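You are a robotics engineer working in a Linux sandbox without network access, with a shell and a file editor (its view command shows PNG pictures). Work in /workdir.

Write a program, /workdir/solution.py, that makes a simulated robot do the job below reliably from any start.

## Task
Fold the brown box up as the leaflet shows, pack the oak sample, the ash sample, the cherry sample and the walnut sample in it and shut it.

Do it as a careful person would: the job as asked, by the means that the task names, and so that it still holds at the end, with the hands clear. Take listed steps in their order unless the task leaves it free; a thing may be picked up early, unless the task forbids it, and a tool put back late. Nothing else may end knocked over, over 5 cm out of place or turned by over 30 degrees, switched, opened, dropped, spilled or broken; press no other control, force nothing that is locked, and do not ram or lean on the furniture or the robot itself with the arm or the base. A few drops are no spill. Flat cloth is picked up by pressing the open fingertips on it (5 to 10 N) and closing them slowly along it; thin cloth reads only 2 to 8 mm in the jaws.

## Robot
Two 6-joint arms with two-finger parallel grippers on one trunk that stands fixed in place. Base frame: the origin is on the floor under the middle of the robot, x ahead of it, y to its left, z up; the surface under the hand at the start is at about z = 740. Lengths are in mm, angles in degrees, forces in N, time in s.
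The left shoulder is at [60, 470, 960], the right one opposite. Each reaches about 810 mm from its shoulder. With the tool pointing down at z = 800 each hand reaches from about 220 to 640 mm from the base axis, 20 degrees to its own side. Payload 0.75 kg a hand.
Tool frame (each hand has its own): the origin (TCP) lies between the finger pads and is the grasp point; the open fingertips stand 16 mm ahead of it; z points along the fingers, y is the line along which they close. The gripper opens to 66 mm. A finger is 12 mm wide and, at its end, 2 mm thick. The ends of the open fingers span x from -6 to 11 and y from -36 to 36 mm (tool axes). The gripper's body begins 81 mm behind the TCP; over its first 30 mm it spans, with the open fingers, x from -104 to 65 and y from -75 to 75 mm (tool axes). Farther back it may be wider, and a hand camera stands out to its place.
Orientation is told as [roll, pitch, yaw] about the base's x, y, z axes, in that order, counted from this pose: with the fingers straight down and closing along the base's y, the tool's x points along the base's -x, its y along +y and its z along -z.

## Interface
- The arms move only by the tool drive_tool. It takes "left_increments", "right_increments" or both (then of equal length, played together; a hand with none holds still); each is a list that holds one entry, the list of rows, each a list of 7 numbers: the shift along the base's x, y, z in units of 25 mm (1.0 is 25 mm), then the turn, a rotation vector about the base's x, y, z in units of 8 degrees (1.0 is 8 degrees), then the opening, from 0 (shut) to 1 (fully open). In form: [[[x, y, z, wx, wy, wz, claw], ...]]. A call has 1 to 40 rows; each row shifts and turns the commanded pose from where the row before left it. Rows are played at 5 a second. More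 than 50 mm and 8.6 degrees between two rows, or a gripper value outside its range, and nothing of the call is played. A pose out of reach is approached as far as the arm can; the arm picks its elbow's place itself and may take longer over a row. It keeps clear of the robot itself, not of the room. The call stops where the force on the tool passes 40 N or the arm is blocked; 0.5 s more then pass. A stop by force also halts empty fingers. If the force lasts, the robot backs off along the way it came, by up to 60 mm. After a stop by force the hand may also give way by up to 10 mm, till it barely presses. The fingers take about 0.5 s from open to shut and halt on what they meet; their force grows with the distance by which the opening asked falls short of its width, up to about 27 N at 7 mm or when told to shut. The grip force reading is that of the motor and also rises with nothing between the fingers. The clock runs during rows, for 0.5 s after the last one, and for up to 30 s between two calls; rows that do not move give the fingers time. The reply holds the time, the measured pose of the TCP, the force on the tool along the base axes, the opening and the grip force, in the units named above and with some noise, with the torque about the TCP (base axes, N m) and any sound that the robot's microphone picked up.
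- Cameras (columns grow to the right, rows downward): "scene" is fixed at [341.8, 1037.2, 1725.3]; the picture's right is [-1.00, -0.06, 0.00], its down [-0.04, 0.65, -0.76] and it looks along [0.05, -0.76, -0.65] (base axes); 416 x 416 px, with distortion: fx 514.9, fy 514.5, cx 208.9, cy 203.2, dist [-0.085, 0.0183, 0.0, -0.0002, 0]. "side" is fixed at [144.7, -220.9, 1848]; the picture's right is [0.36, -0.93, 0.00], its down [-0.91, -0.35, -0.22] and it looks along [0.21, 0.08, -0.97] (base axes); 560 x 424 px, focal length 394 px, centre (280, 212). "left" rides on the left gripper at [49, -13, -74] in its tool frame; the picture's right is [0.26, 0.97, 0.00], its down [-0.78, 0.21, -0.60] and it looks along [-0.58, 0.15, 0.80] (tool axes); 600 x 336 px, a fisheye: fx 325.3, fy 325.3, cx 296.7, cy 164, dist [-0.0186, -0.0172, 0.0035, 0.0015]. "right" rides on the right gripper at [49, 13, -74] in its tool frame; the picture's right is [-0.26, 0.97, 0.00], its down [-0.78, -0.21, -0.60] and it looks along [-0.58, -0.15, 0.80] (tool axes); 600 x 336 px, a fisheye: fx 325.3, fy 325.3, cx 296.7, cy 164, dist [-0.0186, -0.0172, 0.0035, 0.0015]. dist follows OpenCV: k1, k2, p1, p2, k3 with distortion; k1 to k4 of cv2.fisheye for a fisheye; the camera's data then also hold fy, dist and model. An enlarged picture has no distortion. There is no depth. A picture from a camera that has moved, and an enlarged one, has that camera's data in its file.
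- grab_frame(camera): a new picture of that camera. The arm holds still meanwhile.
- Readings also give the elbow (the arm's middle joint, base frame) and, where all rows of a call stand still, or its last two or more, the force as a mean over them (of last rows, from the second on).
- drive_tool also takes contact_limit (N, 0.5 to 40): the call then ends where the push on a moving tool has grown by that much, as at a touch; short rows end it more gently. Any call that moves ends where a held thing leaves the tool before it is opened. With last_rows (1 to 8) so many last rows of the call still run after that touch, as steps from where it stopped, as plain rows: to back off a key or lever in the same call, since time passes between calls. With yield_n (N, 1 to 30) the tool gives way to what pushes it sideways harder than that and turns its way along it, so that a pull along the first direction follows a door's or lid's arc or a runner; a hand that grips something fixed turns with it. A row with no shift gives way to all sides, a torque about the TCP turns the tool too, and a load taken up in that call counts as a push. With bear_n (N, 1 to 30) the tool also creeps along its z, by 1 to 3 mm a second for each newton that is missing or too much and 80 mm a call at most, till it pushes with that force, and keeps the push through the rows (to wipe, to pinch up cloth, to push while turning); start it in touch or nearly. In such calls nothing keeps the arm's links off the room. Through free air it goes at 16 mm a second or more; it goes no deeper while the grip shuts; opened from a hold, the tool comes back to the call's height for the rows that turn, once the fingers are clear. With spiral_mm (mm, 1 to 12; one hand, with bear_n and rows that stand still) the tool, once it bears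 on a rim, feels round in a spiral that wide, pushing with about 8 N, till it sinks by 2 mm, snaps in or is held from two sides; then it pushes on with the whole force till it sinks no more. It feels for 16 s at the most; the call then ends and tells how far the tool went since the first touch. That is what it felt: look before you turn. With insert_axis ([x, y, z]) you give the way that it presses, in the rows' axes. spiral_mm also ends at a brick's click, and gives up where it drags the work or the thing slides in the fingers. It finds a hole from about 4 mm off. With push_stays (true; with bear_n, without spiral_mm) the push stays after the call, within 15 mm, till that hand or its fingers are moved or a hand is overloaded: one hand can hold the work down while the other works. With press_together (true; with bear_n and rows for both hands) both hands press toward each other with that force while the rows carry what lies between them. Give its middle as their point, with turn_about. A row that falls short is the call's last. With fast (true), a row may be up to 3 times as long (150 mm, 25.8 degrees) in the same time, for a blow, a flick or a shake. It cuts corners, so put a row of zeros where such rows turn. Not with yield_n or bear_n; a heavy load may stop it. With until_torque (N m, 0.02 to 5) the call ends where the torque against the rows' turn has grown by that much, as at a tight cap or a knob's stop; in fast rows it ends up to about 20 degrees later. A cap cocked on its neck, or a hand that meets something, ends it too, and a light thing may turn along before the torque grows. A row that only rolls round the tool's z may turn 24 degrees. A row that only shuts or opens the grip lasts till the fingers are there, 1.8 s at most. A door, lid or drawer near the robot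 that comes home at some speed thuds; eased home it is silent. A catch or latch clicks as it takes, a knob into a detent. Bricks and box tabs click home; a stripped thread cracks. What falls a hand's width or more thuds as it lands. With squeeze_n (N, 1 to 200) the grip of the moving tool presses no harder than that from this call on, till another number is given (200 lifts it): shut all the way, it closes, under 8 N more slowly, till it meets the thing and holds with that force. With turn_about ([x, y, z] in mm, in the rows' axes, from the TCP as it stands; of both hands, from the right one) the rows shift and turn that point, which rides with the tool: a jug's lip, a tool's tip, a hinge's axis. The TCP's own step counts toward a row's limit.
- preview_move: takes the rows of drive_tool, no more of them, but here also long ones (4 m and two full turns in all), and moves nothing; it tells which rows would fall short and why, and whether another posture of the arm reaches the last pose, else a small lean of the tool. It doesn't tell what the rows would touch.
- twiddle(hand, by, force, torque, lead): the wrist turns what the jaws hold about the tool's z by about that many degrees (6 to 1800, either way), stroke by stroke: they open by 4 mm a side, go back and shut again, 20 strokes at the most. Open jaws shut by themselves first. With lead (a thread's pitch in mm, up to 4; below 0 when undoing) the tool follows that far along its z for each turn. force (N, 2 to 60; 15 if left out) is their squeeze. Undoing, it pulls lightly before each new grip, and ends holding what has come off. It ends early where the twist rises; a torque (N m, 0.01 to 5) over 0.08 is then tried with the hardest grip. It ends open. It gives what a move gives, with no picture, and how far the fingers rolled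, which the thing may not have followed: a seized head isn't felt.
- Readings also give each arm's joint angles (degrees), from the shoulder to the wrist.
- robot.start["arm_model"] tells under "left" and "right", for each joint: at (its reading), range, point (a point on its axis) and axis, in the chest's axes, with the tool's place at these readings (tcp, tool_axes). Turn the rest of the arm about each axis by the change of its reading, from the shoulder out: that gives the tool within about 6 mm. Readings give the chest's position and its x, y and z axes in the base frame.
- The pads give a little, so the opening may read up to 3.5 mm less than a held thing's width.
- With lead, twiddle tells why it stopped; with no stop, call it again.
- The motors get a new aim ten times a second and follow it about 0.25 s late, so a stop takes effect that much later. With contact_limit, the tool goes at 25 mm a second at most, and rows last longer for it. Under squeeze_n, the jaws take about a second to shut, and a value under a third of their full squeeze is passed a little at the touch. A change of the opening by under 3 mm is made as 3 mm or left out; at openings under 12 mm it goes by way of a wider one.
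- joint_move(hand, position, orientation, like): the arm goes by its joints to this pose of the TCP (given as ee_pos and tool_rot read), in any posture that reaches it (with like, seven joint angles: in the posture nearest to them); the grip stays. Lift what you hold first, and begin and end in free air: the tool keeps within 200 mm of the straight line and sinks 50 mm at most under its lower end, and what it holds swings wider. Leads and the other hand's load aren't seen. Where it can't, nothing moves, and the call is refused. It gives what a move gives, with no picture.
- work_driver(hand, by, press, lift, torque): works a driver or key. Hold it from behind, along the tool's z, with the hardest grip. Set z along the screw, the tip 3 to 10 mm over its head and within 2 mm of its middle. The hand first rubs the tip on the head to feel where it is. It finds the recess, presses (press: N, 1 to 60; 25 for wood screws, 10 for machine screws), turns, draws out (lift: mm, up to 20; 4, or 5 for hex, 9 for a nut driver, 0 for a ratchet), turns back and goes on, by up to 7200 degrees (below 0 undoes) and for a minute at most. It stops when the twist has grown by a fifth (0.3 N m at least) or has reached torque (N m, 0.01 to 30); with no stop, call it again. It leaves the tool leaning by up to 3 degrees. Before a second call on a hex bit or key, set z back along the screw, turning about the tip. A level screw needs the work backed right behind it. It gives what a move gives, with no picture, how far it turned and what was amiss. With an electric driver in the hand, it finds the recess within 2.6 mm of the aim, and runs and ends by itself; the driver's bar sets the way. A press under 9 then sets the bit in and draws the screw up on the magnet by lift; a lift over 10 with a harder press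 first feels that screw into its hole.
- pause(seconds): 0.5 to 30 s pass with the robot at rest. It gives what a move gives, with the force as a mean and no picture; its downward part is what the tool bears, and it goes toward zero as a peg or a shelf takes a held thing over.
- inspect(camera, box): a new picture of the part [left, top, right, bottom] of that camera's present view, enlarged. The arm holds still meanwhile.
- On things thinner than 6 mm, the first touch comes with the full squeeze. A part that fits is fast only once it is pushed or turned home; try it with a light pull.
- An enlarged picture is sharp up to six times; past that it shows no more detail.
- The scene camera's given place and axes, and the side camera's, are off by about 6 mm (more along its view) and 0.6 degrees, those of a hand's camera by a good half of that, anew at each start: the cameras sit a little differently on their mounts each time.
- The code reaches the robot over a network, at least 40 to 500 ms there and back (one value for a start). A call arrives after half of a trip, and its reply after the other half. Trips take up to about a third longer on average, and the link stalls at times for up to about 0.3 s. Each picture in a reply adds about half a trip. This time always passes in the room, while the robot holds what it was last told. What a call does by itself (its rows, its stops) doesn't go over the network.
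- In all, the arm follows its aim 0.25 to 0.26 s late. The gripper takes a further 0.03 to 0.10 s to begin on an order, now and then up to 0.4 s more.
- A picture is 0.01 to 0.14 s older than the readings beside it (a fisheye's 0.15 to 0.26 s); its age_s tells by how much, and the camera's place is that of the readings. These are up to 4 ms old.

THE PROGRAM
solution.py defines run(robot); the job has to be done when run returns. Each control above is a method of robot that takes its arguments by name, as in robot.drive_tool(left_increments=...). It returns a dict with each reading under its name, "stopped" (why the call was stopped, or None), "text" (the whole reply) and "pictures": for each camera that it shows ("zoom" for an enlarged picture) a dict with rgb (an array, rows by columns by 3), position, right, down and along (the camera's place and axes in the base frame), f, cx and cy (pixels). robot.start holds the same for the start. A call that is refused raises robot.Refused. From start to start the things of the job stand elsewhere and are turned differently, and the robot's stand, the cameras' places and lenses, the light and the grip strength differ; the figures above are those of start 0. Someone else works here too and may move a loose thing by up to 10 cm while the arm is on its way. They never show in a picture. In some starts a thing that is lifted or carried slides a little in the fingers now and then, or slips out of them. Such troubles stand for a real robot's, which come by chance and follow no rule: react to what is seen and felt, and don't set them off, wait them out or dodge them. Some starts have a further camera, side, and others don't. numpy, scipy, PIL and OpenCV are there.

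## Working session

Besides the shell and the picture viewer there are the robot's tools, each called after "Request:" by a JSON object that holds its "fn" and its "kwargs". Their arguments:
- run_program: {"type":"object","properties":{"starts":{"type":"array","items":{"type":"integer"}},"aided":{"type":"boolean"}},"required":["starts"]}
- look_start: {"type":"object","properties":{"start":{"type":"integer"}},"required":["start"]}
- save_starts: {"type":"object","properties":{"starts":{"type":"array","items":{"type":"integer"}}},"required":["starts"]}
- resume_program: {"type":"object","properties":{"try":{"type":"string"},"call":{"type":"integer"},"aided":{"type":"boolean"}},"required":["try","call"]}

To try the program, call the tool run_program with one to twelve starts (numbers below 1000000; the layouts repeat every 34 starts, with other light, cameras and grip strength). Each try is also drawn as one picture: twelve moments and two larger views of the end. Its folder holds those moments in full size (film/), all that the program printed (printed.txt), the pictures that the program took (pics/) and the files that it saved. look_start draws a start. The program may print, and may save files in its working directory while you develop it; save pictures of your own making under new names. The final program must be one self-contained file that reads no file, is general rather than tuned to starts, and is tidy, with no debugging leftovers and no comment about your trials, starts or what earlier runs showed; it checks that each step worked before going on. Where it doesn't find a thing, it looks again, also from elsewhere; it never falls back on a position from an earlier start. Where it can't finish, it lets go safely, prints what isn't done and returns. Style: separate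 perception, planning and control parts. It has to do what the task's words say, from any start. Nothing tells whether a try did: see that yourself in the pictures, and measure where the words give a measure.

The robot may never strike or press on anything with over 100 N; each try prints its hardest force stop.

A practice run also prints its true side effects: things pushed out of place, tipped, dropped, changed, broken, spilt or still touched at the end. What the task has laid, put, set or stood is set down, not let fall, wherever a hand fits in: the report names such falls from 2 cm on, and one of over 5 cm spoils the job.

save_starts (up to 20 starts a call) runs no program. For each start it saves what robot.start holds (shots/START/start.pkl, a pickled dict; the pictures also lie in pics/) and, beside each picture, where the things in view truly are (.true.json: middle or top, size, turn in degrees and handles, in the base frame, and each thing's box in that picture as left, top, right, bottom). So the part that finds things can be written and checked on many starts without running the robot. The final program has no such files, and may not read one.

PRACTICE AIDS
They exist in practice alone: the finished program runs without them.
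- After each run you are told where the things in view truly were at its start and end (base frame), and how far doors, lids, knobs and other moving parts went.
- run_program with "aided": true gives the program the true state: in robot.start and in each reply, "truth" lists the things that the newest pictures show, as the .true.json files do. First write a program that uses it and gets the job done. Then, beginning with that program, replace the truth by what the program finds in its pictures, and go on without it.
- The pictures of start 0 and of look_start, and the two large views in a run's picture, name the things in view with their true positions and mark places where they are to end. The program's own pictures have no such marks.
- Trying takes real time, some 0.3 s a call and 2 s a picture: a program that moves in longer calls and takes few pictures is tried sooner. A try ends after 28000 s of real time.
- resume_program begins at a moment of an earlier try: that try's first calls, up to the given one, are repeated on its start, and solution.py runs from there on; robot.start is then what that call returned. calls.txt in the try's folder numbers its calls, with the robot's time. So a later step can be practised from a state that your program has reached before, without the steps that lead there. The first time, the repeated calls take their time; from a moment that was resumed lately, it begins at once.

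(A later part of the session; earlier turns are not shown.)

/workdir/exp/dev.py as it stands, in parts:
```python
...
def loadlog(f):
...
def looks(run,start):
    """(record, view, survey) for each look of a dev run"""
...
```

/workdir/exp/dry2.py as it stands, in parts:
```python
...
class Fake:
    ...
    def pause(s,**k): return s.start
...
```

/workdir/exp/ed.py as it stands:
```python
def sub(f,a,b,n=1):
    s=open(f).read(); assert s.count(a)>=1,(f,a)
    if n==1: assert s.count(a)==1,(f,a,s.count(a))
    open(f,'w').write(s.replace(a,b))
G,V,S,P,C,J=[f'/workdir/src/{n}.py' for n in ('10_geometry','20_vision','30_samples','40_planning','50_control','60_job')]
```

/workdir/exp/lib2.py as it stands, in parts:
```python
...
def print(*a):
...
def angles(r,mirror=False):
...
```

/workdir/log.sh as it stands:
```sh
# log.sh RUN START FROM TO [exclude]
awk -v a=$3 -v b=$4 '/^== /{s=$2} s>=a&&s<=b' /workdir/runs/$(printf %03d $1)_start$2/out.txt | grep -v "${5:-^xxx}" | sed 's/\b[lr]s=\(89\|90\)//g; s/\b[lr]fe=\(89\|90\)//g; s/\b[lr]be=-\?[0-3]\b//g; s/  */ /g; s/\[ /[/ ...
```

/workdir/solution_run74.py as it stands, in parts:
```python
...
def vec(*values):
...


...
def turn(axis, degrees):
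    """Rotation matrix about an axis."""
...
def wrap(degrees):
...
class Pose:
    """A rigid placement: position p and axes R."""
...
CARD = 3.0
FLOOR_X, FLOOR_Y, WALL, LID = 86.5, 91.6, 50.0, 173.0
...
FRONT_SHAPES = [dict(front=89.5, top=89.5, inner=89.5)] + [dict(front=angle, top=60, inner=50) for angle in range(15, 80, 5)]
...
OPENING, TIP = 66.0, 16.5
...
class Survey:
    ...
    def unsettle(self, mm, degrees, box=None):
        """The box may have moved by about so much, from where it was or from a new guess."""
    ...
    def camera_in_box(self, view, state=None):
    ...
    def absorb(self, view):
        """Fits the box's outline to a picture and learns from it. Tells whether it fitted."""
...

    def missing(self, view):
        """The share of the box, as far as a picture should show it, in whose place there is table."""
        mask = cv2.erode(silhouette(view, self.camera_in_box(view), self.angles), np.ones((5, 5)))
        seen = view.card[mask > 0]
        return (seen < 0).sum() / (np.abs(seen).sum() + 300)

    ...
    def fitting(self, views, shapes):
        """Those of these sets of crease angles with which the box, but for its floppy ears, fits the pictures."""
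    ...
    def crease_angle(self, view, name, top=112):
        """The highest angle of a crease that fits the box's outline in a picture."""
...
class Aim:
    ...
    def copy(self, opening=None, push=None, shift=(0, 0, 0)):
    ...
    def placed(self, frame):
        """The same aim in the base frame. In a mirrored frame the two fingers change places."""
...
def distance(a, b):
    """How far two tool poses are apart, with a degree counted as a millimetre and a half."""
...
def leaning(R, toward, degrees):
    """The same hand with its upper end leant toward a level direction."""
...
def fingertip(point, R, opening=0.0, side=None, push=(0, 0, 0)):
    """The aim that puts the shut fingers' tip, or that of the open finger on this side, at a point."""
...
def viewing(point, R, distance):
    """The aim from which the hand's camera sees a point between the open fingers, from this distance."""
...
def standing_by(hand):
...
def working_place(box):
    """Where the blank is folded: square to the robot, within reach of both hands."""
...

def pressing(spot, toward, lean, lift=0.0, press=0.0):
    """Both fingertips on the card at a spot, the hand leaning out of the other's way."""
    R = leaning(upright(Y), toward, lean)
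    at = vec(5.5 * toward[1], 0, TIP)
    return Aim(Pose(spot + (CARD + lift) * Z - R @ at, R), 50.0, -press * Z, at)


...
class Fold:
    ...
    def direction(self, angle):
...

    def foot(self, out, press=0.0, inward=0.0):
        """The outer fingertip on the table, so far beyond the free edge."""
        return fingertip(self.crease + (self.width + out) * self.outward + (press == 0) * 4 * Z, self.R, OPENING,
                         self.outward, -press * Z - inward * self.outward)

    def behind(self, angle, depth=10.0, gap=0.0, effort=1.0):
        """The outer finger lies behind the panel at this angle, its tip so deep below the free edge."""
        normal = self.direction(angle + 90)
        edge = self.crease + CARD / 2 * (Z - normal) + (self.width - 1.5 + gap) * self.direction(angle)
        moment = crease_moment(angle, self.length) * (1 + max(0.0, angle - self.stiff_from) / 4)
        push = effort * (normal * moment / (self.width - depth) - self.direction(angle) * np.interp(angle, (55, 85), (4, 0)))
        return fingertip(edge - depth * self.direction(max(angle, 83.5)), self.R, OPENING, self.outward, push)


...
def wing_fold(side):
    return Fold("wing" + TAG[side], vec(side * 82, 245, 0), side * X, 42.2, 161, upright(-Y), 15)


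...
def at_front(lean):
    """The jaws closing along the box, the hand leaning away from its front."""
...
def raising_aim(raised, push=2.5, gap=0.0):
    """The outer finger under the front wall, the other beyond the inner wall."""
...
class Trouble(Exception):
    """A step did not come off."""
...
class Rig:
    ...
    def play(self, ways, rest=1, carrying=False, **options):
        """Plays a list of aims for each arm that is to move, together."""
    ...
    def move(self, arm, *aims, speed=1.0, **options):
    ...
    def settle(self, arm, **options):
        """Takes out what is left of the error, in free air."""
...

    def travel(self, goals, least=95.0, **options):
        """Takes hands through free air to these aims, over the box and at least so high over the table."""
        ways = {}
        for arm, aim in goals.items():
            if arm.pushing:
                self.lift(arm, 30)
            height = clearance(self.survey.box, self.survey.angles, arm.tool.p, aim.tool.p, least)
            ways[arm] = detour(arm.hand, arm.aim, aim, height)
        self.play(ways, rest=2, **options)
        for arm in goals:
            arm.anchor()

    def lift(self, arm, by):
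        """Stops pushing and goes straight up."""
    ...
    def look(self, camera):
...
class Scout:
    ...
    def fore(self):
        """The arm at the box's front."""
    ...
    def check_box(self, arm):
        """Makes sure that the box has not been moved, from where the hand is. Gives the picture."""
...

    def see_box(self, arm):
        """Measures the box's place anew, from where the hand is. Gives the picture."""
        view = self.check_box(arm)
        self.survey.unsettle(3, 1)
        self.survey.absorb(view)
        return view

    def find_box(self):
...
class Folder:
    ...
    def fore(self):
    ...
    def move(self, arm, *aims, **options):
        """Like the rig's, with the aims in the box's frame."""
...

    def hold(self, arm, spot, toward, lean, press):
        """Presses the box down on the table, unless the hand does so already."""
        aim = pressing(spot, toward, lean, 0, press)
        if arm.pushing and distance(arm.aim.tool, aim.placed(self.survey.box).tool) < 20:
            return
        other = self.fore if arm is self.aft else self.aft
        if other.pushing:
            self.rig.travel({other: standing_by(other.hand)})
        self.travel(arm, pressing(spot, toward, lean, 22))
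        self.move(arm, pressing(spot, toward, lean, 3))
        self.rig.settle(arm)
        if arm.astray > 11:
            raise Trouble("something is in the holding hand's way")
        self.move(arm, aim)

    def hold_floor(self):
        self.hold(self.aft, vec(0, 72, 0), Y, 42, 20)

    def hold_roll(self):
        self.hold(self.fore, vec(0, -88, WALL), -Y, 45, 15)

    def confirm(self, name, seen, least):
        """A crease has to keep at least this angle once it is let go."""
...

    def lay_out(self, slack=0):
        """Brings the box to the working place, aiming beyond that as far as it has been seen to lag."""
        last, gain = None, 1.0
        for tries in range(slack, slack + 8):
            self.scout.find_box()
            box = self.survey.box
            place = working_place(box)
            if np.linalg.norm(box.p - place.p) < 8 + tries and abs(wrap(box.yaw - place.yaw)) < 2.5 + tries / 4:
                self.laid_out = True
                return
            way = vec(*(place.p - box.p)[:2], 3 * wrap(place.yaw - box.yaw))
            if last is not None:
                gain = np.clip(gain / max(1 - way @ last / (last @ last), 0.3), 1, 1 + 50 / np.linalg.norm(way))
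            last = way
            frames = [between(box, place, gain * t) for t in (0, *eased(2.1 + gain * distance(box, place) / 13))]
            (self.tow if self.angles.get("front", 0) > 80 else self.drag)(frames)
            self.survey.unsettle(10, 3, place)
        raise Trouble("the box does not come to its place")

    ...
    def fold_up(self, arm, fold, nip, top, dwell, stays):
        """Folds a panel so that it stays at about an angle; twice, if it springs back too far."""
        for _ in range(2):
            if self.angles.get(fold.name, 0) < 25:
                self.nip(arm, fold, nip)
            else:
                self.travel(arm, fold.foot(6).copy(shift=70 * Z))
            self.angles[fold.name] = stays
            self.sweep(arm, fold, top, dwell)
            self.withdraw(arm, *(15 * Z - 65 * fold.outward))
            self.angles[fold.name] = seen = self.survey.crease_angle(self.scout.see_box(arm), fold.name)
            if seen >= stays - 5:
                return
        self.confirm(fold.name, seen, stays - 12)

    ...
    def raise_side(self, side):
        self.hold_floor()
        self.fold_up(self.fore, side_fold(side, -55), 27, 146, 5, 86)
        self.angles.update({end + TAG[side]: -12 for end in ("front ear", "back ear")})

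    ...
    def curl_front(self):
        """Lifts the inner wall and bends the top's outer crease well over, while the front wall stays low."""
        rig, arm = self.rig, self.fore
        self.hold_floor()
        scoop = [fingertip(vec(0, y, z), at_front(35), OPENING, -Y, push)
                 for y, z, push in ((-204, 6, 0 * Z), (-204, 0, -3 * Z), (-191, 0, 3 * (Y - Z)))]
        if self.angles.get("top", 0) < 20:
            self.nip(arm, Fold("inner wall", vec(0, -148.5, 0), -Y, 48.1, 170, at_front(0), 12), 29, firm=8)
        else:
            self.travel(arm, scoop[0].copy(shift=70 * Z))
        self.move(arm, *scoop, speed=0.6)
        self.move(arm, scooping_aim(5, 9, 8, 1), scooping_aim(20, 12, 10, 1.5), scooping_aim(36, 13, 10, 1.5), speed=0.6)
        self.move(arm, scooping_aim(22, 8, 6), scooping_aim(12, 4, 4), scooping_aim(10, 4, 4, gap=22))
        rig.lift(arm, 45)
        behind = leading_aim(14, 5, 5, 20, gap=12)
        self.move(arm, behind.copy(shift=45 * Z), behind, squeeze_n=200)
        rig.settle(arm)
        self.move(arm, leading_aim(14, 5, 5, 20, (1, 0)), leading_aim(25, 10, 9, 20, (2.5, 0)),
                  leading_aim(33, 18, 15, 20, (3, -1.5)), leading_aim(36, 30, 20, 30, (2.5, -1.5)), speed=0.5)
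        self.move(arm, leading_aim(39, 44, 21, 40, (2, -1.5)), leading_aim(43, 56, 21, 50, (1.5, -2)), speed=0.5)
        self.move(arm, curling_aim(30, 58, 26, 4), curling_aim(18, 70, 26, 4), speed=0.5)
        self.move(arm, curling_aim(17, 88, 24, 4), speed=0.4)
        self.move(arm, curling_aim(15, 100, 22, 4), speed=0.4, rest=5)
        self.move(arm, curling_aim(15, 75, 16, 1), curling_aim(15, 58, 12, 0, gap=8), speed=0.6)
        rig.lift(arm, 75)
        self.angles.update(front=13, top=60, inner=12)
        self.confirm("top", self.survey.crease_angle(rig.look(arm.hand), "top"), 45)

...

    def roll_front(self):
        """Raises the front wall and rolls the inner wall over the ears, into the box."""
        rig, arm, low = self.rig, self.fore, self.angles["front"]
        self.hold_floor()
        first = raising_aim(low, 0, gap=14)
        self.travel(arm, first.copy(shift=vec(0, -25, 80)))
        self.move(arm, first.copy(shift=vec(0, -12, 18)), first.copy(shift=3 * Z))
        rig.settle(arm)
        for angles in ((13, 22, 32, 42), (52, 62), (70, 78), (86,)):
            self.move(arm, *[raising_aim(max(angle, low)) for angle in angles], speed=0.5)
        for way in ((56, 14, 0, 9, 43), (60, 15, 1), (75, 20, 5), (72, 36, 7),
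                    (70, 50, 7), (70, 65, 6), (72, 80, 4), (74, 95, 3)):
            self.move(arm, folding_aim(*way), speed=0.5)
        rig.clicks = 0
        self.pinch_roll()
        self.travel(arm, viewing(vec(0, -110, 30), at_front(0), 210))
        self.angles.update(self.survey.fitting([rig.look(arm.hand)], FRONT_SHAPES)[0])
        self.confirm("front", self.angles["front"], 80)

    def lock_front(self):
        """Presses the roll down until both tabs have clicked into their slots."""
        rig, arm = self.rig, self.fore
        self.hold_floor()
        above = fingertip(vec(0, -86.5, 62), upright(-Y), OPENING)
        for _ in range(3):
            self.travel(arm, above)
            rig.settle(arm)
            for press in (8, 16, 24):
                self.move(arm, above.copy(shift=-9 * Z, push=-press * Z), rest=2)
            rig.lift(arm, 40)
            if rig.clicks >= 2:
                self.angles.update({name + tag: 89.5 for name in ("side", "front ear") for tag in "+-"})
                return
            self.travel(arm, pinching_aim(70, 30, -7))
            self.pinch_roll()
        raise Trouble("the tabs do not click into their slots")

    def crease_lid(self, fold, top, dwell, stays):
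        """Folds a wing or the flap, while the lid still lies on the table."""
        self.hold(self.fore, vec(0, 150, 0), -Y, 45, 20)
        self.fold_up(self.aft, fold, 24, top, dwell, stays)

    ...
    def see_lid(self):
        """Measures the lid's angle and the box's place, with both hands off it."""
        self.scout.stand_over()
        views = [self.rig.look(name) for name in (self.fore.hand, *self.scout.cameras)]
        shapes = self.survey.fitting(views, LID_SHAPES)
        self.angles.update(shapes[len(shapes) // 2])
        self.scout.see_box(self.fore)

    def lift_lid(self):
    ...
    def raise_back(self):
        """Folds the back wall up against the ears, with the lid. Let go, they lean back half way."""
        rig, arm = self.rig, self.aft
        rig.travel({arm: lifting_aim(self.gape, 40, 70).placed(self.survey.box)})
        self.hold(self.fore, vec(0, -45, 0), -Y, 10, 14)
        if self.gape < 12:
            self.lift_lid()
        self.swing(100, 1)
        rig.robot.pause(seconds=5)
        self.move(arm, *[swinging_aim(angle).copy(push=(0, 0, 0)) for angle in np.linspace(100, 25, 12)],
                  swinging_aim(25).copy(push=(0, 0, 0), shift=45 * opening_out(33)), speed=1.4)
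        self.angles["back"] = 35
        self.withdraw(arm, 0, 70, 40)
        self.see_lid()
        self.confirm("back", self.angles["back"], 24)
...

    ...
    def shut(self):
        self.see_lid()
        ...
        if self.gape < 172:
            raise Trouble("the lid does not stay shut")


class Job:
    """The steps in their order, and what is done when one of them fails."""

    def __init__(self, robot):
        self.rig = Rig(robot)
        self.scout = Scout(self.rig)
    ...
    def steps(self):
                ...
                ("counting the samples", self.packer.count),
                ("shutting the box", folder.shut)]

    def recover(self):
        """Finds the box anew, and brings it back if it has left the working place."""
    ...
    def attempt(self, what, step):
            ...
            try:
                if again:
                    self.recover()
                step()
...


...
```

```bash
cd /workdir && ls runs/074_start540643 && grep -n -i "stop\|left the" runs/074_start540643/calls.txt | cut -c1-260 | head -20; cat runs/074_start540643/printed.txt | cut -c1-250; sed -n 1,4p runs/074_start540643/calls.txt | cut -c1-250; grep -c "^STOP" runs/07[35]_*/out.txt | tr '\n' ' '
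```

```text
calls.txt
film
film.png
pics
printed.txt
solution.py
While rolling the front wall over: stopped in row 6 (left hand): the force on the tool passed its limit at 42 N (the readings are from after the stop); the commanded pose is now the measured one.
While rolling the front wall over: stopped in row 2 (left hand): the force on the tool passed its limit at 44 N (the readings are from after the stop); the commanded pose is now the measured one.
While rolling the front wall over: stopped in row 2 (left hand): the force on the tool passed its limit at 44 N (the readings are from after the stop); the commanded pose is now the measured one.
Not done: rolling the front wall over, locking its tabs, folding the far wing, folding the near wing, folding the flap, folding the far back ear, folding the near back ear, raising the back wall, packing the oak sample, packing the ash sample, packin
1 0.1 s grab_frame
2 0.3 s grab_frame
3 0.5 s grab_frame
4 0.7 s grab_frame
runs/073_start116025/out.txt:0 runs/073_start330749/out.txt:1 runs/073_start387778/out.txt:1 runs/073_start472271/out.txt:2 runs/073_start503852/out.txt:1 runs/073_start504597/out.txt:1 runs/073_start520952/out.txt:1 runs/073_start583100/out.txt:0 runs/073_start599255/out.txt:1 runs/073_start630378/out.txt:0 runs/073_start70706/out.txt:1 runs/073_start887228/out.txt:0 runs/075_start540643/out.txt:0 runs/075_start557616/out.txt:1 
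```

```bash
cd /workdir && ./log.sh 75 540643 9 10 | head -60
```

```text
== 9 rolling the front wall over real 350 oak[311, 427, 750]12/0 ash[410, -372, 750]16/0 che[572, 424, 750]-126/0 wal[545, -318, 750]-18/0
350 roll_front<attempt R[-0 -175 84] e[-0 -0 1] F[2 1 2] w66 iw=5 rbe=-16 lbe=-15 wt=58 rs=88 ls=87 fw=15 lfe=82 rfe=86 B(-0,3,1) 
353 roll_front<attempt R[1 -150 4] e[1 -0 -2] F[-2 -1 3] w66 iw=5 wt=58 fw=15 rfe=86 lfe=82 rbe=-16 lbe=-15 rs=88 ls=87 B(-0,3,1) 
354 settle<roll_front R[1 -150 7] e[1 -0 1] F[2 0 -4] w66 iw=5 wt=58 fw=15 rfe=86 lfe=82 rbe=-16 lbe=-15 rs=88 ls=87 B(-0,3,1) 
356 roll_front<attempt R[-0 -126 25] e[-0 -2 -2] F[-2 -3 -5] w66 iw=5 wt=58 fw=37 rfe=86 lfe=82 rbe=-16 lbe=-15 rs=88 ls=87 B(-0,3,1) 
358 roll_front<attempt R[-0 -114 36] e[-0 -2 -1] F[1 -3 -7] w66 iw=5 wt=58 fw=59 rfe=86 lfe=85 rbe=-16 lbe=-15 rs=88 ls=85 B(-0,3,1) 
359 roll_front<attempt R[-0 -103 41] e[-0 -2 0] F[1 -3 -4] w66 iw=5 wt=58 fw=75 rfe=88 lfe=87 rbe=-16 lbe=-15 rs=87 ls=84 B(-0,3,1) 
360 roll_front<attempt R[-1 -96 44] e[-1 0 2] F[-4 -6 -0] w66 iw=5 wt=58 fw=86 rbe=-16 lbe=-15 rs=87 ls=84 B(-0,3,1) 
361 roll_front<attempt R[2 -94 41] e[2 -1 1] F[-0 -2 2] w60 iw=5 wt=56 fw=88 lfe=92 rbe=-16 lbe=-15 rs=87 ls=84 B(-0,3,1) 
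364 roll_front<attempt R[1 -97 40] e[1 -3 0] F[-1 -3 -3] w52 iw=6 wt=72 fw=85 rbe=-16 lbe=-15 rs=87 ls=85 B(-0,3,1) 
367 roll_front<attempt R[-1 -98 37] e[-1 -5 -3] F[-3 -3 3] w48 iw=11 wt=91 fw=84 rbe=-16 lbe=-15 B(-0,3,1) 
369 roll_front<attempt R[-1 -97 36] e[-1 -4 -4] F[-5 -5 7] w45 iw=25 wt=90 fw=85 rbe=-16 lbe=-15 B(-0,3,1) 
370 roll_front<attempt R[-1 -96 31] e[-1 -3 -3] F[-3 -4 6] w42 iw=36 wt=88 fw=86 rbe=-16 lbe=-15 B(-0,3,1) 
371 roll_front<attempt R[-1 -94 25] e[-1 -1 -0] F[1 1 6] w37 iw=35 wt=98 fw=89 rbe=-16 lbe=-15 B(-0,3,1) 
373 roll_front<attempt R[0 -93 18] e[0 -0 0] F[1 2 5] w28 iw=51 fw=89 wt=98 rbe=-16 lbe=-15 B(-0,3,1) 
374 roll_front<attempt R[0 -92 17] e[0 1 4] F[4 5 1] w20 iw=63 fw=89 wt=96 rbe=-16 lbe=-15 B(-0,3,1) 
376 pinch_roll<roll_front R[-2 -81 14] e[-2 -0 3] F[-7 -7 6] w26 iw=60 fw=90 wt=97 rbe=-16 lbe=-15 B(-0,3,1) 
377 pinch_roll<roll_front R[-2 -84 15] e[-2 4 4] F[0 -1 1] w19 iw=89 fw=90 wt=78 rbe=-16 lbe=-15 B(-0,3,1) 
380 pinch_roll<roll_front R[-1 -87 15] e[-1 1 3] F[4 5 1] w10 iw=112 fw=90 wt=67 rbe=-16 lbe=-15 B(1,3,1) 
384 pinch_roll<roll_front R[-1 -89 14] e[-1 -1 3] F[-3 -4 26] w9 iw=98 fw=90 wt=82 rbe=-16 lbe=-15 B(1,3,1) heard: click, click 
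386 pinch_roll<roll_front R[0 -85 13] e[0 -1 2] F[-3 -5 2] w19 iw=97 fw=90 wt=82 rbe=-16 lbe=-15 B(1,3,1) 
388 grip<pinch_roll R[0 -84 13] e[0 -0 2] F[-3 -4 1] w35 iw=97 fw=90 wt=82 rbe=-16 lbe=-15 B(1,3,1) 
389 lift<pinch_roll R[-1 -84 70] e[-1 1 -1] F[-0 -1 -3] w35 wt=82 iw=97 fw=90 rbe=-16 lbe=-15 B(1,3,1) 
392 roll_front<attempt R[-55 -110 122] e[1 0 1] F[4 4 -2] w66 rbe=-16 lbe=-15 wt=82 fw=90 iw=97 B(1,3,1) 
 fitting [{'front': 90, 'top': 90, 'inner': 90}, {'front': 90, 'top': 90, 'inner': 90}] margin 4950 | rbe=-16 lbe=-15 wt=82 fw=90 iw=97
== 10 locking its tabs real 393 oak[311, 427, 750]12/0 ash[410, -372, 750]16/0 che[572, 424, 750]-126/0 wal[545, -318, 750]-18/0
397 lock_front<attempt R[-1 -87 62] e[-1 -0 0] F[1 -0 1] w66 wt=82 iw=97 fw=90 rbe=-16 lbe=-15 B(1,3,1) 
399 lock_front<attempt R[-2 -87 53] e[-2 -1 -0] F[-4 -3 14] w65 wt=84 iw=95 fw=90 rbe=-16 lbe=-15 B(1,3,1) 
400 lock_front<attempt R[-2 -87 52] e[-2 -1 -1] F[-5 -3 21] w66 wt=88 iw=91 fw=90 rbe=-16 lbe=-15 B(1,3,1) 
402 lock_front<attempt R[-2 -87 52] e[-2 -1 -1] F[-1 2 30] w65 wt=89 iw=90 fw=90 rbe=-16 lbe=-15 B(1,3,1) 
403 lift<lock_front R[-2 -89 94] e[-2 -2 1] F[-0 -0 -3] w66 wt=89 iw=90 fw=89 rbe=-16 lbe=-15 B(1,3,1) 
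```

```bash
cd /workdir && cat > /tmp/hf.py <<'E'
exec(open('/workdir/exp/dev.py').read())
for d in ['075_start540643','073_start504597']:
    d='/workdir/runs/'+d
    T=[(int(l.split()[1]),float(l.split()[2])) for l in open(d+'/state.txt')]
    last=None;out=[]
    for A,r,s in loadlog(d+'/log.pkl'):
        k=max([i for i,t in T if t<r['clock']],default=0)
        if k in (3,9,10):
            h='left' if A['left']['push'][2]<-15 else 'right'
            out.append(f"{k}:{r['clock']:.0f}{'*' if A[h]['moved'] else ''}{np.round(r[h+'_contact_force']).astype(int).tolist()}")
    print(' '.join(out))
E
timeout 100 python3 /tmp/hf.py; tail -42 runs/074_start540643/calls.txt | tr '\n' ';'
```

```text
3:121[2, 2, 0] 3:122[1, 2, -1] 3:123[2, 1, -1] 3:124[1, 1, 0] 3:125[2, 2, -1] 3:127*[-4, 7, 34] 3:132[-5, 7, 34] 3:134[-4, 8, 35] 3:135[-4, 7, 35] 3:137[-4, 8, 36] 3:138[-3, 5, 32] 3:144[-4, 7, 35] 3:151[-4, 6, 34] 3:153[-3, 6, 35] 3:155[-4, 8, 35] 3:158[-2, 5, 33] 3:160[-2, 6, 34] 3:161[-2, 4, 33] 3:162[-2, 5, 33] 3:163[-1, 4, 33] 3:169[-2, 6, 33] 3:171[-2, 5, 34] 3:172[-2, 5, 34] 3:174[-2, 5, 34] 9:350[-1, 2, 32] 9:353[-1, 0, 30] 9:354[0, 1, 31] 9:356[-1, 1, 31] 9:358[-1, 3, 31] 9:359[-1, 2, 31] 9:360[-1, 2, 31] 9:361[0, 1, 31] 9:364[0, 2, 31] 9:367[0, 2, 31] 9:369[0, 0, 30] 9:370[0, 1, 31] 9:371[-1, 1, 31] 9:373[-1, 1, 31] 9:374[-1, 1, 30] 9:376[0, 0, 31] 9:377[0, 2, 30] 9:380[-1, 2, 32] 9:384[0, 0, 30] 9:386[-2, 3, 32] 9:388[-1, 2, 32] 9:389[-1, 2, 32] 9:392[-1, 2, 32] 10:397[0, 1, 30] 10:399[1, 0, 30] 10:400[0, -1, 30] 10:402[1, -1, 28] 10:403[-2, 3, 32]
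3:94[2, 2, -1] 3:96[2, 2, -1] 3:98*[-6, 8, 33] 3:103[-6, 9, 34] 3:106[-6, 8, 34] 3:107[-5, 8, 34] 3:109[-6, 8, 34] 3:111[-3, 4, 30] 3:116[-6, 8, 34] 3:123[-5, 8, 34] 3:126[-4, 7, 34] 3:128[-5, 7, 33] 3:132[-4, 5, 32] 3:133[-3, 6, 32] 3:135[-4, 5, 32] 3:136[-2, 5, 31] 3:137[-3, 4, 31] 3:143[-1, 4, 32] 3:145[-2, 4, 30] 3:147[-3, 4, 31] 3:149[-2, 4, 31] 9:338[1, 1, 28] 9:341[0, 1, 30] 9:342[0, 2, 28] 9:343[0, 1, 28] 9:346[0, 2, 30] 9:348[-1, 2, 30] 9:349[0, 0, 30] 9:350[1, 1, 27] 9:351[-1, 0, 28] 9:354[0, 1, 30] 9:357[0, 0, 29] 9:359[0, 0, 28] 9:361[0, 1, 28] 9:362[0, 0, 28] 9:364[0, 1, 4] 9:365*[4, -7, 18] 9:366[4, -6, 20] 9:368[4, -6, 21] 9:371[4, -4, 21] 9:373[4, -4, 21] 9:376[2, -4, 22] 9:380[4, -5, 20] 9:382[2, -2, 21] 9:384[4, -4, 21] 9:386[3, -4, 22] 9:388[3, -4, 22] 10:395[3, -3, 21] 10:396[3, -4, 20] 10:398[3, -4, 20] 10:400[4, -5, 19] 10:402[2, -3, 24]
208 428.2 s drive_tool;209 430.7 s drive_tool;210 432.3 s drive_tool;211 433.6 s drive_tool;212 434.6 s drive_tool;213 435.6 s drive_tool;214 438.4 s drive_tool;215 441.2 s drive_tool;216 443.2 s drive_tool;217 444.5 s drive_tool;218 445.7 s drive_tool;219 446.9 s drive_tool;220 448.2 s drive_tool;221 450.5 s drive_tool;222 451.5 s drive_tool;223 452.6 s drive_tool;224 454.2 s drive_tool;225 456.0 s drive_tool;226 457.2 s drive_tool;227 459.1 s drive_tool;228 464.6 s drive_tool;229 468.2 s drive_tool;230 468.3 s grab_frame;231 468.5 s grab_frame;232 468.7 s grab_frame;233 473.9 s drive_tool;234 475.3 s drive_tool;235 476.3 s drive_tool;236 477.9 s drive_tool;237 481.2 s drive_tool;238 483.6 s drive_tool;239 484.6 s drive_tool;240 487.1 s drive_tool;241 488.7 s drive_tool;242 489.9 s drive_tool;243 491.0 s drive_tool;244 491.9 s drive_tool;245 492.9 s drive_tool;246 494.5 s drive_tool;247 496.5 s drive_tool;248 497.5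 s drive_tool;249 498.9 s drive_tool;
```

```bash
cd /workdir && sed -n 150,200p runs/074_start540643/calls.txt | sed 's/ s drive_tool//' | tr '\n' ';'; cat > solution.py <<'E'
def run(robot):
    r = robot.start
    print({k: r[k] for k in r if 'force' in k or k in ('clock', 'stopped', 'left_ee_pos', 'right_ee_pos')})
    r = robot.pause(seconds=2)
    print({k: r[k] for k in r if 'force' in k or k in ('clock', 'stopped')})
E
```

```text
150 319.7;151 324.2;152 326.8;153 328.6;154 330.2;155 332.3;156 334.5;157 336.4;158 336.5 s grab_frame;159 339.5;160 341.9;161 342.9;162 344.0;163 346.4;164 348.2;165 349.5;166 350.5;167 351.5;168 353.8;169 356.6;170 358.8;171 360.0;172 361.3;173 362.4;174 363.4;175 364.2;176 365.5;177 367.9;178 369.7;179 372.5;180 376.6;181 378.2;182 379.2;183 380.9;184 382.7;185 383.9;186 385.8;187 391.0;188 394.7;189 394.8 s grab_frame;190 395.0 s grab_frame;191 395.2 s grab_frame;192 400.5;193 401.8;194 404.4;195 406.0;196 410.1;197 410.2 s grab_frame;198 410.4 s grab_frame;199 410.6 s grab_frame;200 415.6;
```

Request:
{"fn": "resume_program", "kwargs": {"try": "074_start540643", "call": 180}}

```text
start 540643: the program ran to its end; ended at 379 s after 1 calls; force stops 0; side effects: sample box is still touched; sample box front is still touched; sample box inner is still touched; picture: runs/076_start540643/film.png
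truly, at the start (base frame, mm): brown box middle [366.0, -12.0, 741.0], turned -4.0 degrees; oak sample middle [249.0, 384.0, 750.0], turned 12.0 degrees; brown box inside top [366.0, -10.0, 743.0], turned -4.0 degrees; ash sample middle [355.0, -348.0, 750.0], turned 64.0 degrees; cherry sample middle [621.0, 335.0, 750.0], turned -127.0 degrees; walnut sample middle [545.0, -318.0, 750.0], turned -18.0 degrees; brown box lid middle [383.0, 216.0, 741.0], turned to 0.0 degrees (shut 90.0, open 0.0); brown box back wall middle [375.0, 105.0, 741.0], turned to -0.0 degrees (shut 90.0, open 0.0); brown box left lid wing middle [282.0, 227.0, 741.0], turned to 0.0 degrees (shut 90.0, open 0.0); brown box right lid wing middle [485.0, 212.0, 741.0], turned to 0.0 degrees (shut 90.0, open 0.0); brown box inner wall middle [353.0, -184.0, 741.0], turned to 0.0 degrees (shut 90.0, open 0.0); brown box left back ear middle [263.0, 113.0, 741.0], turned to 0.0 degrees (shut 90.0, open 0.0); brown box right back ear middle [486.0, 96.0, 741.0], turned to 0.0 degrees (shut 90.0, open 0.0); brown box wall top middle [355.0, -156.0, 741.0], turned to -0.0 degrees (shut 90.0, open 0.0); brown box front wall middle [357.0, -128.0, 741.0], turned to -0.0 degrees (shut 90.0, open 0.0); brown box lid flap middle [391.0, 323.0, 741.0], turned to 0.0 degrees (shut 90.0, open 0.0)
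truly, at the end (base frame, mm): brown box middle [394.0, -66.0, 741.0], turned 1.0 degrees; oak sample middle [311.0, 427.0, 750.0], turned 12.0 degrees; brown box inside top [394.0, -64.0, 743.0], turned 1.0 degrees; ash sample middle [409.0, -371.0, 750.0], turned 16.0 degrees; cherry sample middle [569.0, 423.0, 750.0], turned -126.0 degrees; walnut sample middle [545.0, -318.0, 750.0], turned -18.0 degrees; brown box inner wall middle [395.0, -151.0, 768.0], turned to 97.7 degrees (shut 90.0, open 0.0); brown box front wall middle [395.0, -157.0, 767.0], turned to 90.5 degrees (shut 90.0, open 0.0); brown box wall top middle [395.0, -154.0, 792.0], turned to 82.9 degrees (shut 90.0, open 0.0); brown box back wall middle [393.0, 51.0, 742.0], turned to 0.5 degrees (shut 90.0, open 0.0); brown box left front ear middle [338.0, -155.0, 767.0], turned to 90.0 degrees (shut 90.0, open 0.0); brown box right front ear middle [453.0, -153.0, 767.0], turned to 90.0 degrees (shut 90.0, open 0.0); brown box right back ear middle [487.0, 51.0, 766.0], turned to -14.3 degrees (shut 90.0, open 0.0); brown box left back ear middle [298.0, 48.0, 766.0], turned to -16.9 degrees (shut 90.0, open 0.0); brown box right side middle [481.0, -65.0, 767.0], turned to 89.5 degrees (shut 90.0, open 0.0); brown box left side middle [308.0, -67.0, 767.0], turned to 89.9 degrees (shut 90.0, open 0.0)
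truly, parts that move: brown box lid turns from 90 (shut) to 0 (open) degrees: 0 at the start, -0.5 to 0.2 on the way, -0.5 at the end; brown box back wall turns from 90 (shut) to 0 (open) degrees: -0 at the start, -0.3 to 0.5 on the way, 0.5 at the end; brown box left lid wing turns from 90 (shut) to 0 (open) degrees: 0 at the start, 0 to 0.3 on the way, 0.3 at the end; brown box right lid wing turns from 90 (shut) to 0 (open) degrees: 0 at the start, 0 to 0.5 on the way, 0.5 at the end; brown box inner wall turns from 90 (shut) to 0 (open) degrees: 0 at the start, -1.5 to 111 on the way, 97.7 at the end; brown box left back ear turns from 90 (shut) to 0 (open) degrees: 0 at the start, -38.8 to 0.2 on the way, -16.9 at the end; brown box right back ear turns from 90 (shut) to 0 (open) degrees: 0 at the start, -33.3 to 0.2 on the way, -14.3 at the end; brown box wall top turns from 90 (shut) to 0 (open) degrees: -0 at the start, -0 to 113.5 on the way, 82.9 at the end
{'stopped': None, 'clock': 376.6, 'left_ee_pos': [391.3, 11.0, 759.8], 'left_contact_force': [-3.2, 2.1, 32.3], 'left_mean force': [-2.69, 2.21, 31.91], 'left_gripper_force': 0.0, 'right_ee_pos': [393.3, -148.6, 768.3], 'right_contact_force': [-5.6, -5.8, 29.5], 'right_mean force': [-5.42, -6.55, 28.88], 'right_gripper_force': 33.4}
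{'stopped': None, 'clock': 379.2, 'left_contact_force': [-3.7, 3.7, 34.0], 'left_mean force': [-3.15, 3.05, 32.86], 'left_gripper_force': 0.0, 'right_contact_force': [-5.1, -6.7, 29.8], 'right_mean force': [-5.45, -6.73, 29.27], 'right_gripper_force': 33.2}
```

```bash
cd /workdir && cat > /tmp/slip.py <<'E'
exec(open('/workdir/exp/dev.py').read())
import copy,signal,collections
from multiprocessing import Pool
signal.alarm(550)
def work(d):
    run,st=int(d.split('/')[-1][:3]),d.split('start')[1]
    T=[(int(l.split()[1]),float(l.split()[2])) for l in open(d+'/state.txt')]
    L=looks(run,st); by=collections.defaultdict(list)
    for l,v,s in L:
        by[max([i for i,t in T if t<l['clock']],default=0)].append((l,v,s))
    res=[]
    for k,pivot in ((3,72),(4,72),(11,150),(12,150),(13,150)):
        l,v,s=by[k][-1]
        ref=copy.deepcopy(s); ref.unsettle(3,1); ok0=ref.absorb(v)
        for a in (-14,-9,-6,6,9,14):
            t=copy.deepcopy(s); B=t.box; p=B@vec(0,pivot,0)
            t.state[36:38]=(p+turn(Z,a)@(B.p-p))[:2]; t.state[38]+=a
            m=t.missing(v); stage=0
            for i,(mm,dg) in enumerate(((3,1),(15,5))):
                t.unsettle(mm,dg)
                if t.absorb(v): stage=i+1; break
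            e=distance(t.box,ref.box); ec=np.linalg.norm((t.camera_in_box(v)@vec(0,0,170))-(ref.camera_in_box(v)@vec(0,0,170)))
            res.append((k,a,ok0,round(m,2),stage,round(e),round(ec)))
    return res
with Pool(8) as P: R=sum(P.map(work,sorted(glob.glob('/workdir/runs/073_*'))[:8]),[])
for k in (3,4,11,12,13):
  for a in (-14,-9,-6,6,9,14):
    print(k,a,' '.join(f"{'' if r[2] else '!'}{r[3]:.2f}:{r[4]}:{r[5]}/{r[6]}" for r in R if r[:2]==(k,a)))
E
nproc; timeout 560 python3 /tmp/slip.py
```

```text
2
3 -14 0.12:0:32/50 0.09:2:6/5 0.02:2:4/4 0.01:2:3/3 0.10:2:4/4 0.03:2:4/4 0.07:2:3/2 0.09:2:4/4
3 -9 0.09:2:3/3 0.06:2:4/4 0.02:2:2/2 0.01:2:1/1 0.07:2:2/2 0.03:2:2/2 0.04:1:1/1 0.06:2:2/2
3 -6 0.07:2:2/2 0.03:1:2/2 0.02:1:1/1 0.01:1:1/1 0.04:1:1/1 0.02:1:1/1 0.02:1:1/1 0.04:1:1/1
3 6 0.02:1:1/1 0.06:2:4/3 0.05:2:2/2 0.06:2:2/2 0.05:2:2/2 0.06:2:2/2 0.06:2:2/2 0.06:2:1/1
3 9 0.05:2:1/1 0.08:2:5/4 0.07:2:3/3 0.07:2:13/14 0.07:2:3/3 0.08:2:3/3 0.08:2:4/4 0.08:2:3/3
3 14 0.08:2:3/3 0.11:0:30/47 0.10:0:31/49 0.10:0:32/50 0.10:0:30/47 0.11:0:30/45 0.11:0:34/55 0.11:0:30/46
4 -14 0.07:0:22/32 0.17:0:31/49 0.10:0:31/49 0.02:0:35/54 0.18:0:32/51 0.11:0:32/49 0.17:0:33/52 0.16:0:32/49
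4 -9 0.06:1:3/3 0.13:2:3/3 0.10:2:3/3 0.02:2:20/24 0.14:2:3/3 0.11:2:3/3 0.13:2:3/3 0.12:2:3/3
4 -6 0.04:1:1/1 0.10:2:1/1 0.09:2:1/1 0.02:2:2/2 0.11:2:1/1 0.10:2:1/1 0.10:2:1/2 0.09:2:1/1
4 6 0.10:2:2/2 0.04:1:1/1 0.03:1:3/3 0.02:1:1/1 0.04:1:1/1 0.04:1:0/1 0.03:1:1/1 0.04:1:1/1
4 9 0.13:2:3/3 0.06:2:1/1 0.05:2:1/1 0.04:2:1/1 0.06:2:1/1 0.06:2:1/1 0.04:2:0/0 0.05:2:1/1
4 14 0.17:0:34/51 0.08:0:24/36 0.07:0:24/38 0.07:0:21/32 0.08:0:23/37 0.08:0:23/36 0.07:0:22/35 0.08:0:23/36
11 -14 0.08:2:2/3 0.08:2:3/3 0.07:2:3/3 0.09:2:2/2 0.07:2:3/3 0.08:2:3/3 0.08:2:3/3 0.07:2:2/2
11 -9 0.05:2:1/1 0.06:2:1/1 0.05:2:1/1 0.07:2:0/0 0.05:2:1/1 0.05:2:1/1 0.06:2:1/1 0.05:2:1/1
11 -6 0.03:2:0/1 0.04:2:0/0 0.04:2:0/0 0.05:2:0/0 0.04:2:0/0 0.04:2:1/1 0.05:2:0/0 0.04:2:0/0
11 6 0.04:1:7/1 0.03:2:1/0 0.04:2:1/0 0.00:2:1/1 0.04:2:1/0 0.03:2:1/0 0.03:2:1/1 0.03:2:0/0
11 9 0.05:2:1/0 0.06:2:1/1 0.06:2:1/1 0.00:2:2/2 0.07:2:1/1 0.05:2:1/1 0.05:2:1/1 0.05:2:1/1
11 14 0.07:2:2/2 0.09:2:3/3 0.07:2:3/3 0.00:2:4/3 0.10:2:3/3 0.06:2:3/2 0.08:2:3/3 0.08:2:3/3
12 -14 0.17:2:3/3 0.06:2:4/4 0.06:2:4/4 0.06:2:4/3 0.07:2:3/3 0.07:2:4/4 0.07:2:4/4 0.06:2:4/4
12 -9 0.13:2:1/1 0.03:2:2/2 0.03:2:2/2 0.03:2:2/2 0.04:2:2/2 0.04:2:2/2 0.04:2:2/2 0.03:2:2/2
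12 -6 0.11:2:1/1 0.01:2:1/1 0.01:2:1/1 0.01:2:1/1 0.02:2:1/1 0.01:1:7/1 0.02:2:1/1 0.01:2:1/1
12 6 0.01:1:7/1 0.11:2:1/1 0.11:2:1/0 0.01:2:1/0 0.08:2:1/0 0.11:2:1/1 0.08:2:0/0 0.10:2:1/0
12 9 0.03:2:2/2 0.13:2:1/1 0.13:2:1/1 0.01:2:1/1 0.11:2:1/1 0.14:2:1/1 0.11:2:1/1 0.12:2:1/1
12 14 0.06:2:4/4 0.17:2:3/3 0.17:2:3/3 0.01:0:42/43 0.15:2:3/3 0.16:2:3/3 0.15:2:3/3 0.16:2:3/3
13 -14 0.01:2:2/2 0.09:2:3/3 0.10:2:3/3 0.09:2:3/3 0.11:2:4/4 0.12:2:4/3 0.09:2:3/3 0.09:2:3/3
13 -9 0.01:2:2/0 0.06:2:2/2 0.07:2:2/1 0.06:2:1/1 0.08:2:2/2 0.08:2:2/2 0.06:2:1/2 0.07:2:1/1
13 -6 0.00:2:1/0 0.04:2:1/1 0.05:2:1/1 0.04:1:18/2 0.06:2:1/1 0.06:2:1/1 0.04:2:1/1 0.05:1:4/1
13 6 0.05:2:1/1 0.00:1:4/1 0.00:2:1/0 0.00:1:3/1 0.01:2:1/0 0.01:2:1/0 0.00:2:1/0 0.00:2:0/0
13 9 0.07:2:2/2 0.01:2:1/1 0.01:2:1/1 0.00:2:1/0 0.01:2:2/0 0.01:2:1/1 0.00:2:1/0 0.00:2:1/1
13 14 0.10:2:4/3 0.01:2:2/2 0.01:2:2/2 0.01:2:2/2 0.01:2:2/1 0.01:2:2/2 0.01:2:1/1 0.01:2:2/2
```

```bash
cd /workdir && cat > /tmp/e1.py <<'E'
exec(open('exp/ed.py').read())
sub(V,'''    def missing(self, view):''','''    def follow(self, view):
        """Absorbs a picture of a box that may have moved a little or, failing that, more. Tells whether it fitted."""
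        for mm, degrees in ((3, 1), (15, 5)):
            spread = self.spread.copy()
            self.unsettle(mm, degrees)
            if self.absorb(view):
                return True
            self.spread = spread
        return False

    def missing(self, view):''')
sub(J,'''    def see_box(self, arm):
        """Measures the box's place anew, from where the hand is. Gives the picture."""
        view = self.check_box(arm)
        self.survey.unsettle(3, 1)
        self.survey.absorb(view)
        return view
''','''    def see_box(self, arm, surely=False):
        """Measures the box's place anew, from where the hand is. Gives the picture.

        From close by, too little of the outline may show; then the last place stands, unless it is needed surely.
        """
        view = self.check_box(arm)
        if not self.survey.follow(view) and surely:
            raise Trouble("the box is not where it was")
        return view
''')
sub(J,'''self.survey.crease_angle(self.scout.see_box(arm), fold.name)''','''self.survey.crease_angle(self.scout.see_box(arm, True), fold.name)''')
sub(J,'''    def hold(self, arm, spot, toward, lean, press):
        """Presses the box down on the table, unless the hand does so already."""
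        aim = pressing(spot, toward, lean, 0, press)
        if arm.pushing and distance(arm.aim.tool, aim.placed(self.survey.box).tool) < 20:
            return
        other = self.fore if arm is self.aft else self.aft
        if other.pushing:
            self.rig.travel({other: standing_by(other.hand)})
        self.travel(arm, pressing(spot, toward, lean, 22))
        self.move(arm, pressing(spot, toward, lean, 3))
        self.rig.settle(arm)
        if arm.astray > 11:
            raise Trouble("something is in the holding hand's way")
        self.move(arm, aim)

    def hold_floor(self):
        self.hold(self.aft, vec(0, 72, 0), Y, 42, 20)

    def hold_roll(self):
        self.hold(self.fore, vec(0, -88, WALL), -Y, 45, 15)
''','''    def hold(self, arm, aim):
        """Presses the box down on the table, unless the hand does so already."""
        if not arm.pushing or distance(arm.aim.tool, aim.placed(self.survey.box).tool) > 20:
            other = self.fore if arm is self.aft else self.aft
            if other.pushing:
                self.rig.travel({other: standing_by(other.hand)})
            self.travel(arm, aim.copy(push=(0, 0, 0), shift=22 * Z))
            self.move(arm, aim.copy(push=(0, 0, 0), shift=3 * Z))
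            self.rig.settle(arm)
            if arm.astray > 11:
                raise Trouble("something is in the holding hand's way")
            self.move(arm, aim)
        self.rig.ease(arm, np.linalg.norm(aim.push) + 9)

    def hold_floor(self, press=20):
        self.hold(self.aft, pressing(vec(0, 72, 0), Y, 42, press))

    def hold_roll(self):
        self.hold(self.fore, pressing(vec(0, -88, WALL), -Y, 45, 15))
''')
sub(J,'''self.hold(self.fore, vec(0, 150, 0), -Y, 45, 20)''','''self.hold(self.fore, pressing(vec(0, 158, 0), -Y, 45, 21).copy(opening=OPENING))''')
sub(J,'''self.hold(self.fore, vec(0, -45, 0), -Y, 10, 14)''','''self.hold(self.fore, pressing(vec(0, -45, 0), -Y, 10, 14))''')
sub(P,'''def pressing(spot, toward, lean, lift=0.0, press=0.0):''','''def pressing(spot, toward, lean, press):''')
sub(P,'''Pose(spot + (CARD + lift) * Z - R @ at, R), 50.0''','''Pose(spot + CARD * Z - R @ at, R), 50.0''')
sub(P,'''vec(side * 82, 245, 0)''','''vec(side * 82, 234, 0)''')
sub(C,'''    def travel(self, goals, least=95.0, **options):''','''    def ease(self, arm, most):
        """Pushes less if the force reads higher than this, so that a jolt does not stop the work."""
        excess, push = np.linalg.norm(arm.force) - most, arm.aim.push
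        if excess > 1:
            self.play({arm: [arm.aim.copy(push=push * max(1 - excess / np.linalg.norm(push), 0.4))]})

    def travel(self, goals, least=95.0, **options):''')
# foot / behind: the inner finger stays off the card
sub(P,'''    def foot(self, out, press=0.0, inward=0.0):
        """The outer fingertip on the table, so far beyond the free edge."""
        return fingertip(self.crease + (self.width + out) * self.outward + (press == 0) * 4 * Z, self.R, OPENING,
                         self.outward, -press * Z - inward * self.outward)
''','''    def outer_tip(self, point, angle, push):
        """While the panel is low, the hand leans outward, lest its inner finger drag the box."""
        return fingertip(point, leaning(self.R, self.outward, np.interp(angle, (20, 55), (6, 0))), OPENING, self.outward, push)

    def foot(self, out, press=0.0, inward=0.0):
        """The outer fingertip on the table, so far beyond the free edge."""
        return self.outer_tip(self.crease + (self.width + out) * self.outward + (press == 0) * 4 * Z, 0,
                              -press * Z - inward * self.outward)
''')
sub(P,'''        return fingertip(edge - depth * self.direction(max(angle, 83.5)), self.R, OPENING, self.outward, push)''',
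'''        return self.outer_tip(edge - depth * self.direction(max(angle, 83.5)), angle, push)''')
# curl / roll / lock
sub(J,'''            self.travel(arm, scoop[0].copy(shift=70 * Z))
        self.move(arm, *scoop, speed=0.6)
''','''            self.travel(arm, scoop[0].copy(shift=70 * Z))
        self.angles.update(front=13, top=60, inner=12)
        self.move(arm, *scoop, speed=0.6)
''')
sub(J,'''        rig.lift(arm, 75)
        self.angles.update(front=13, top=60, inner=12)
''','''        rig.lift(arm, 75)
''')
sub(J,'''    def roll_front(self):
        """Raises the front wall and rolls the inner wall over the ears, into the box."""
        rig, arm, low = self.rig, self.fore, self.angles["front"]
        self.hold_floor()
        first = raising_aim(low, 0, gap=14)
''','''    def see_front(self):
        """Measures the front wall's angle."""
        self.travel(self.fore, viewing(vec(0, -110, 30), at_front(0), 210))
        self.angles.update(self.survey.fitting([self.rig.look(self.fore.hand)], FRONT_SHAPES)[0])
        return self.angles["front"]

    def roll_front(self):
        """Raises the front wall and rolls the inner wall over the ears, into the box."""
        rig, arm = self.rig, self.fore
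        self.hold_floor(15)
        if self.angles["front"] > 13 and self.see_front() > 80:
            return
        low, self.angles["front"] = self.angles["front"], 45
        first = raising_aim(low, 0, gap=14)
''')
sub(J,'''        self.travel(arm, viewing(vec(0, -110, 30), at_front(0), 210))
        self.angles.update(self.survey.fitting([rig.look(arm.hand)], FRONT_SHAPES)[0])
        self.confirm("front", self.angles["front"], 80)
''','''        self.confirm("front", self.see_front(), 80)
''')
sub(J,'''        self.hold_floor()
        above = fingertip''','''        self.hold_floor(15)
        above = fingertip''')
sub(J,'''            for press in (8, 16, 24):
                self.move(arm, above.copy(shift=-9 * Z, push=-press * Z), rest=2)
''','''            for press in (8, 16, 21, 25):
                self.move(arm, above.copy(shift=-9 * Z, push=-press * Z), rest=2)
                if np.linalg.norm(arm.force) > 28:
                    break
''')
sub(J,'''        """Measures the lid's angle and the box's place, with both hands off it."""''','''        """Measures the lid's angle and the box's place, with both hands off it. Gives the picture from above."""''')
sub(J,'''        self.angles.update(shapes[len(shapes) // 2])
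        self.scout.see_box(self.fore)
''','''        self.angles.update(shapes[len(shapes) // 2])
        return self.scout.see_box(self.fore)
''')
sub(J,'''            raise Trouble("the lid does not stay shut")
''','''            raise Trouble("the lid does not stay shut")

    def check_wings(self):
        """A wing that has not gone in would stick out from under the shut lid."""
        view = self.see_lid()
        for name in ("wing+", "wing-"):
            self.confirm(name, self.survey.crease_angle(view, name), 60)
''')
sub(J,'''                ("shutting the box", folder.shut)]''','''                ("shutting the box", folder.shut),
                ("checking that its wings are in", folder.check_wings)]''')
sub(J,'''    def lay_out(self, slack=0):''','''    def in_place(self, slack):
        """Whether the box is at the working place, with so many millimetres more of slack."""
        box = self.survey.box
        place = working_place(box)
        return np.linalg.norm(box.p - place.p) < 8 + slack and abs(wrap(box.yaw - place.yaw)) < 2.5 + slack / 4

    def lay_out(self, slack=0):''')
sub(J,'''            box = self.survey.box
            place = working_place(box)
            if np.linalg.norm(box.p - place.p) < 8 + tries and abs(wrap(box.yaw - place.yaw)) < 2.5 + tries / 4:
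                self.laid_out = True
                return
''','''            if self.in_place(tries):
                self.laid_out = True
                return
            box = self.survey.box
            place = working_place(box)
''')
sub(J,'''                if again:
                    self.recover()''','''                if again or self.folder.laid_out and not self.folder.in_place(26):
                    self.recover()''')
E
python3 /tmp/e1.py && python3 exp/unused.py; timeout 500 python3 exp/dry2.py 0,17 0-23 2>&1 | cut -c1-120 | head -70
```

```text
unused run
undefined set()
6 lines; over 130: []
layout 0
   moved [('oak', array([440., 340.]), array([456., 372.])), ('ash', array([ 272., -340.]), array([ 273., -390.]))]
    sweep<fold_up {'rrange': 5}
    right_sides {'gap': 21}
    roll<nip {'gap': 21}
    nip<fold_up {'gap': 22}
    sweep<fold_up {'gap': 18}
    sweep<fold_up {'gap': 18}
    sweep<fold_up {'gap': 19}
    sweep<fold_up {'gap': 19}
    sweep<fold_up {'gap': 18}
    sweep<fold_up {'gap': 18}
    sweep<fold_up {'gap': 18}
    lift<sweep {'gap': 22}
    roll<nip {'gap': 22}
    nip<fold_up {'gap': 22}
    sweep<fold_up {'gap': 19}
    sweep<fold_up {'gap': 19}
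    sweep<fold_up {'gap': 20}
    sweep<fold_up {'gap': 20}
    sweep<fold_up {'gap': 20}
    sweep<fold_up {'gap': 20}
    sweep<fold_up {'gap': 19}
    lift<sweep {'gap': 23}
    lift<hold {'gap': 29}
    hold<hold_roll {'gap': 25}
   time 851
layout 17
   moved [('ash', array([ 464., -336.]), array([ 496., -352.])), ('cherry', array([252., 208.]), array([420., 504.]))]
    right_sides {'gap': 27}
    roll<nip {'gap': 27}
    nip<fold_up {'gap': 29}
    sweep<fold_up {'gap': 22}
    sweep<fold_up {'gap': 22}
    sweep<fold_up {'gap': 22}
    sweep<fold_up {'gap': 22}
    sweep<fold_up {'gap': 23}
    sweep<fold_up {'gap': 23}
    sweep<fold_up {'gap': 22}
    lift<sweep {'gap': 24}
    roll<nip {'gap': 25}
    nip<fold_up {'gap': 25}
    sweep<fold_up {'gap': 23}
    sweep<fold_up {'gap': 23}
    sweep<fold_up {'gap': 23}
    sweep<fold_up {'gap': 23}
    sweep<fold_up {'gap': 23}
    sweep<fold_up {'gap': 23}
    sweep<fold_up {'gap': 23}
    lift<sweep {'gap': 23}
    lift<hold {'gap': 31}
    hold<hold_roll {'gap': 29}
   time 863
```

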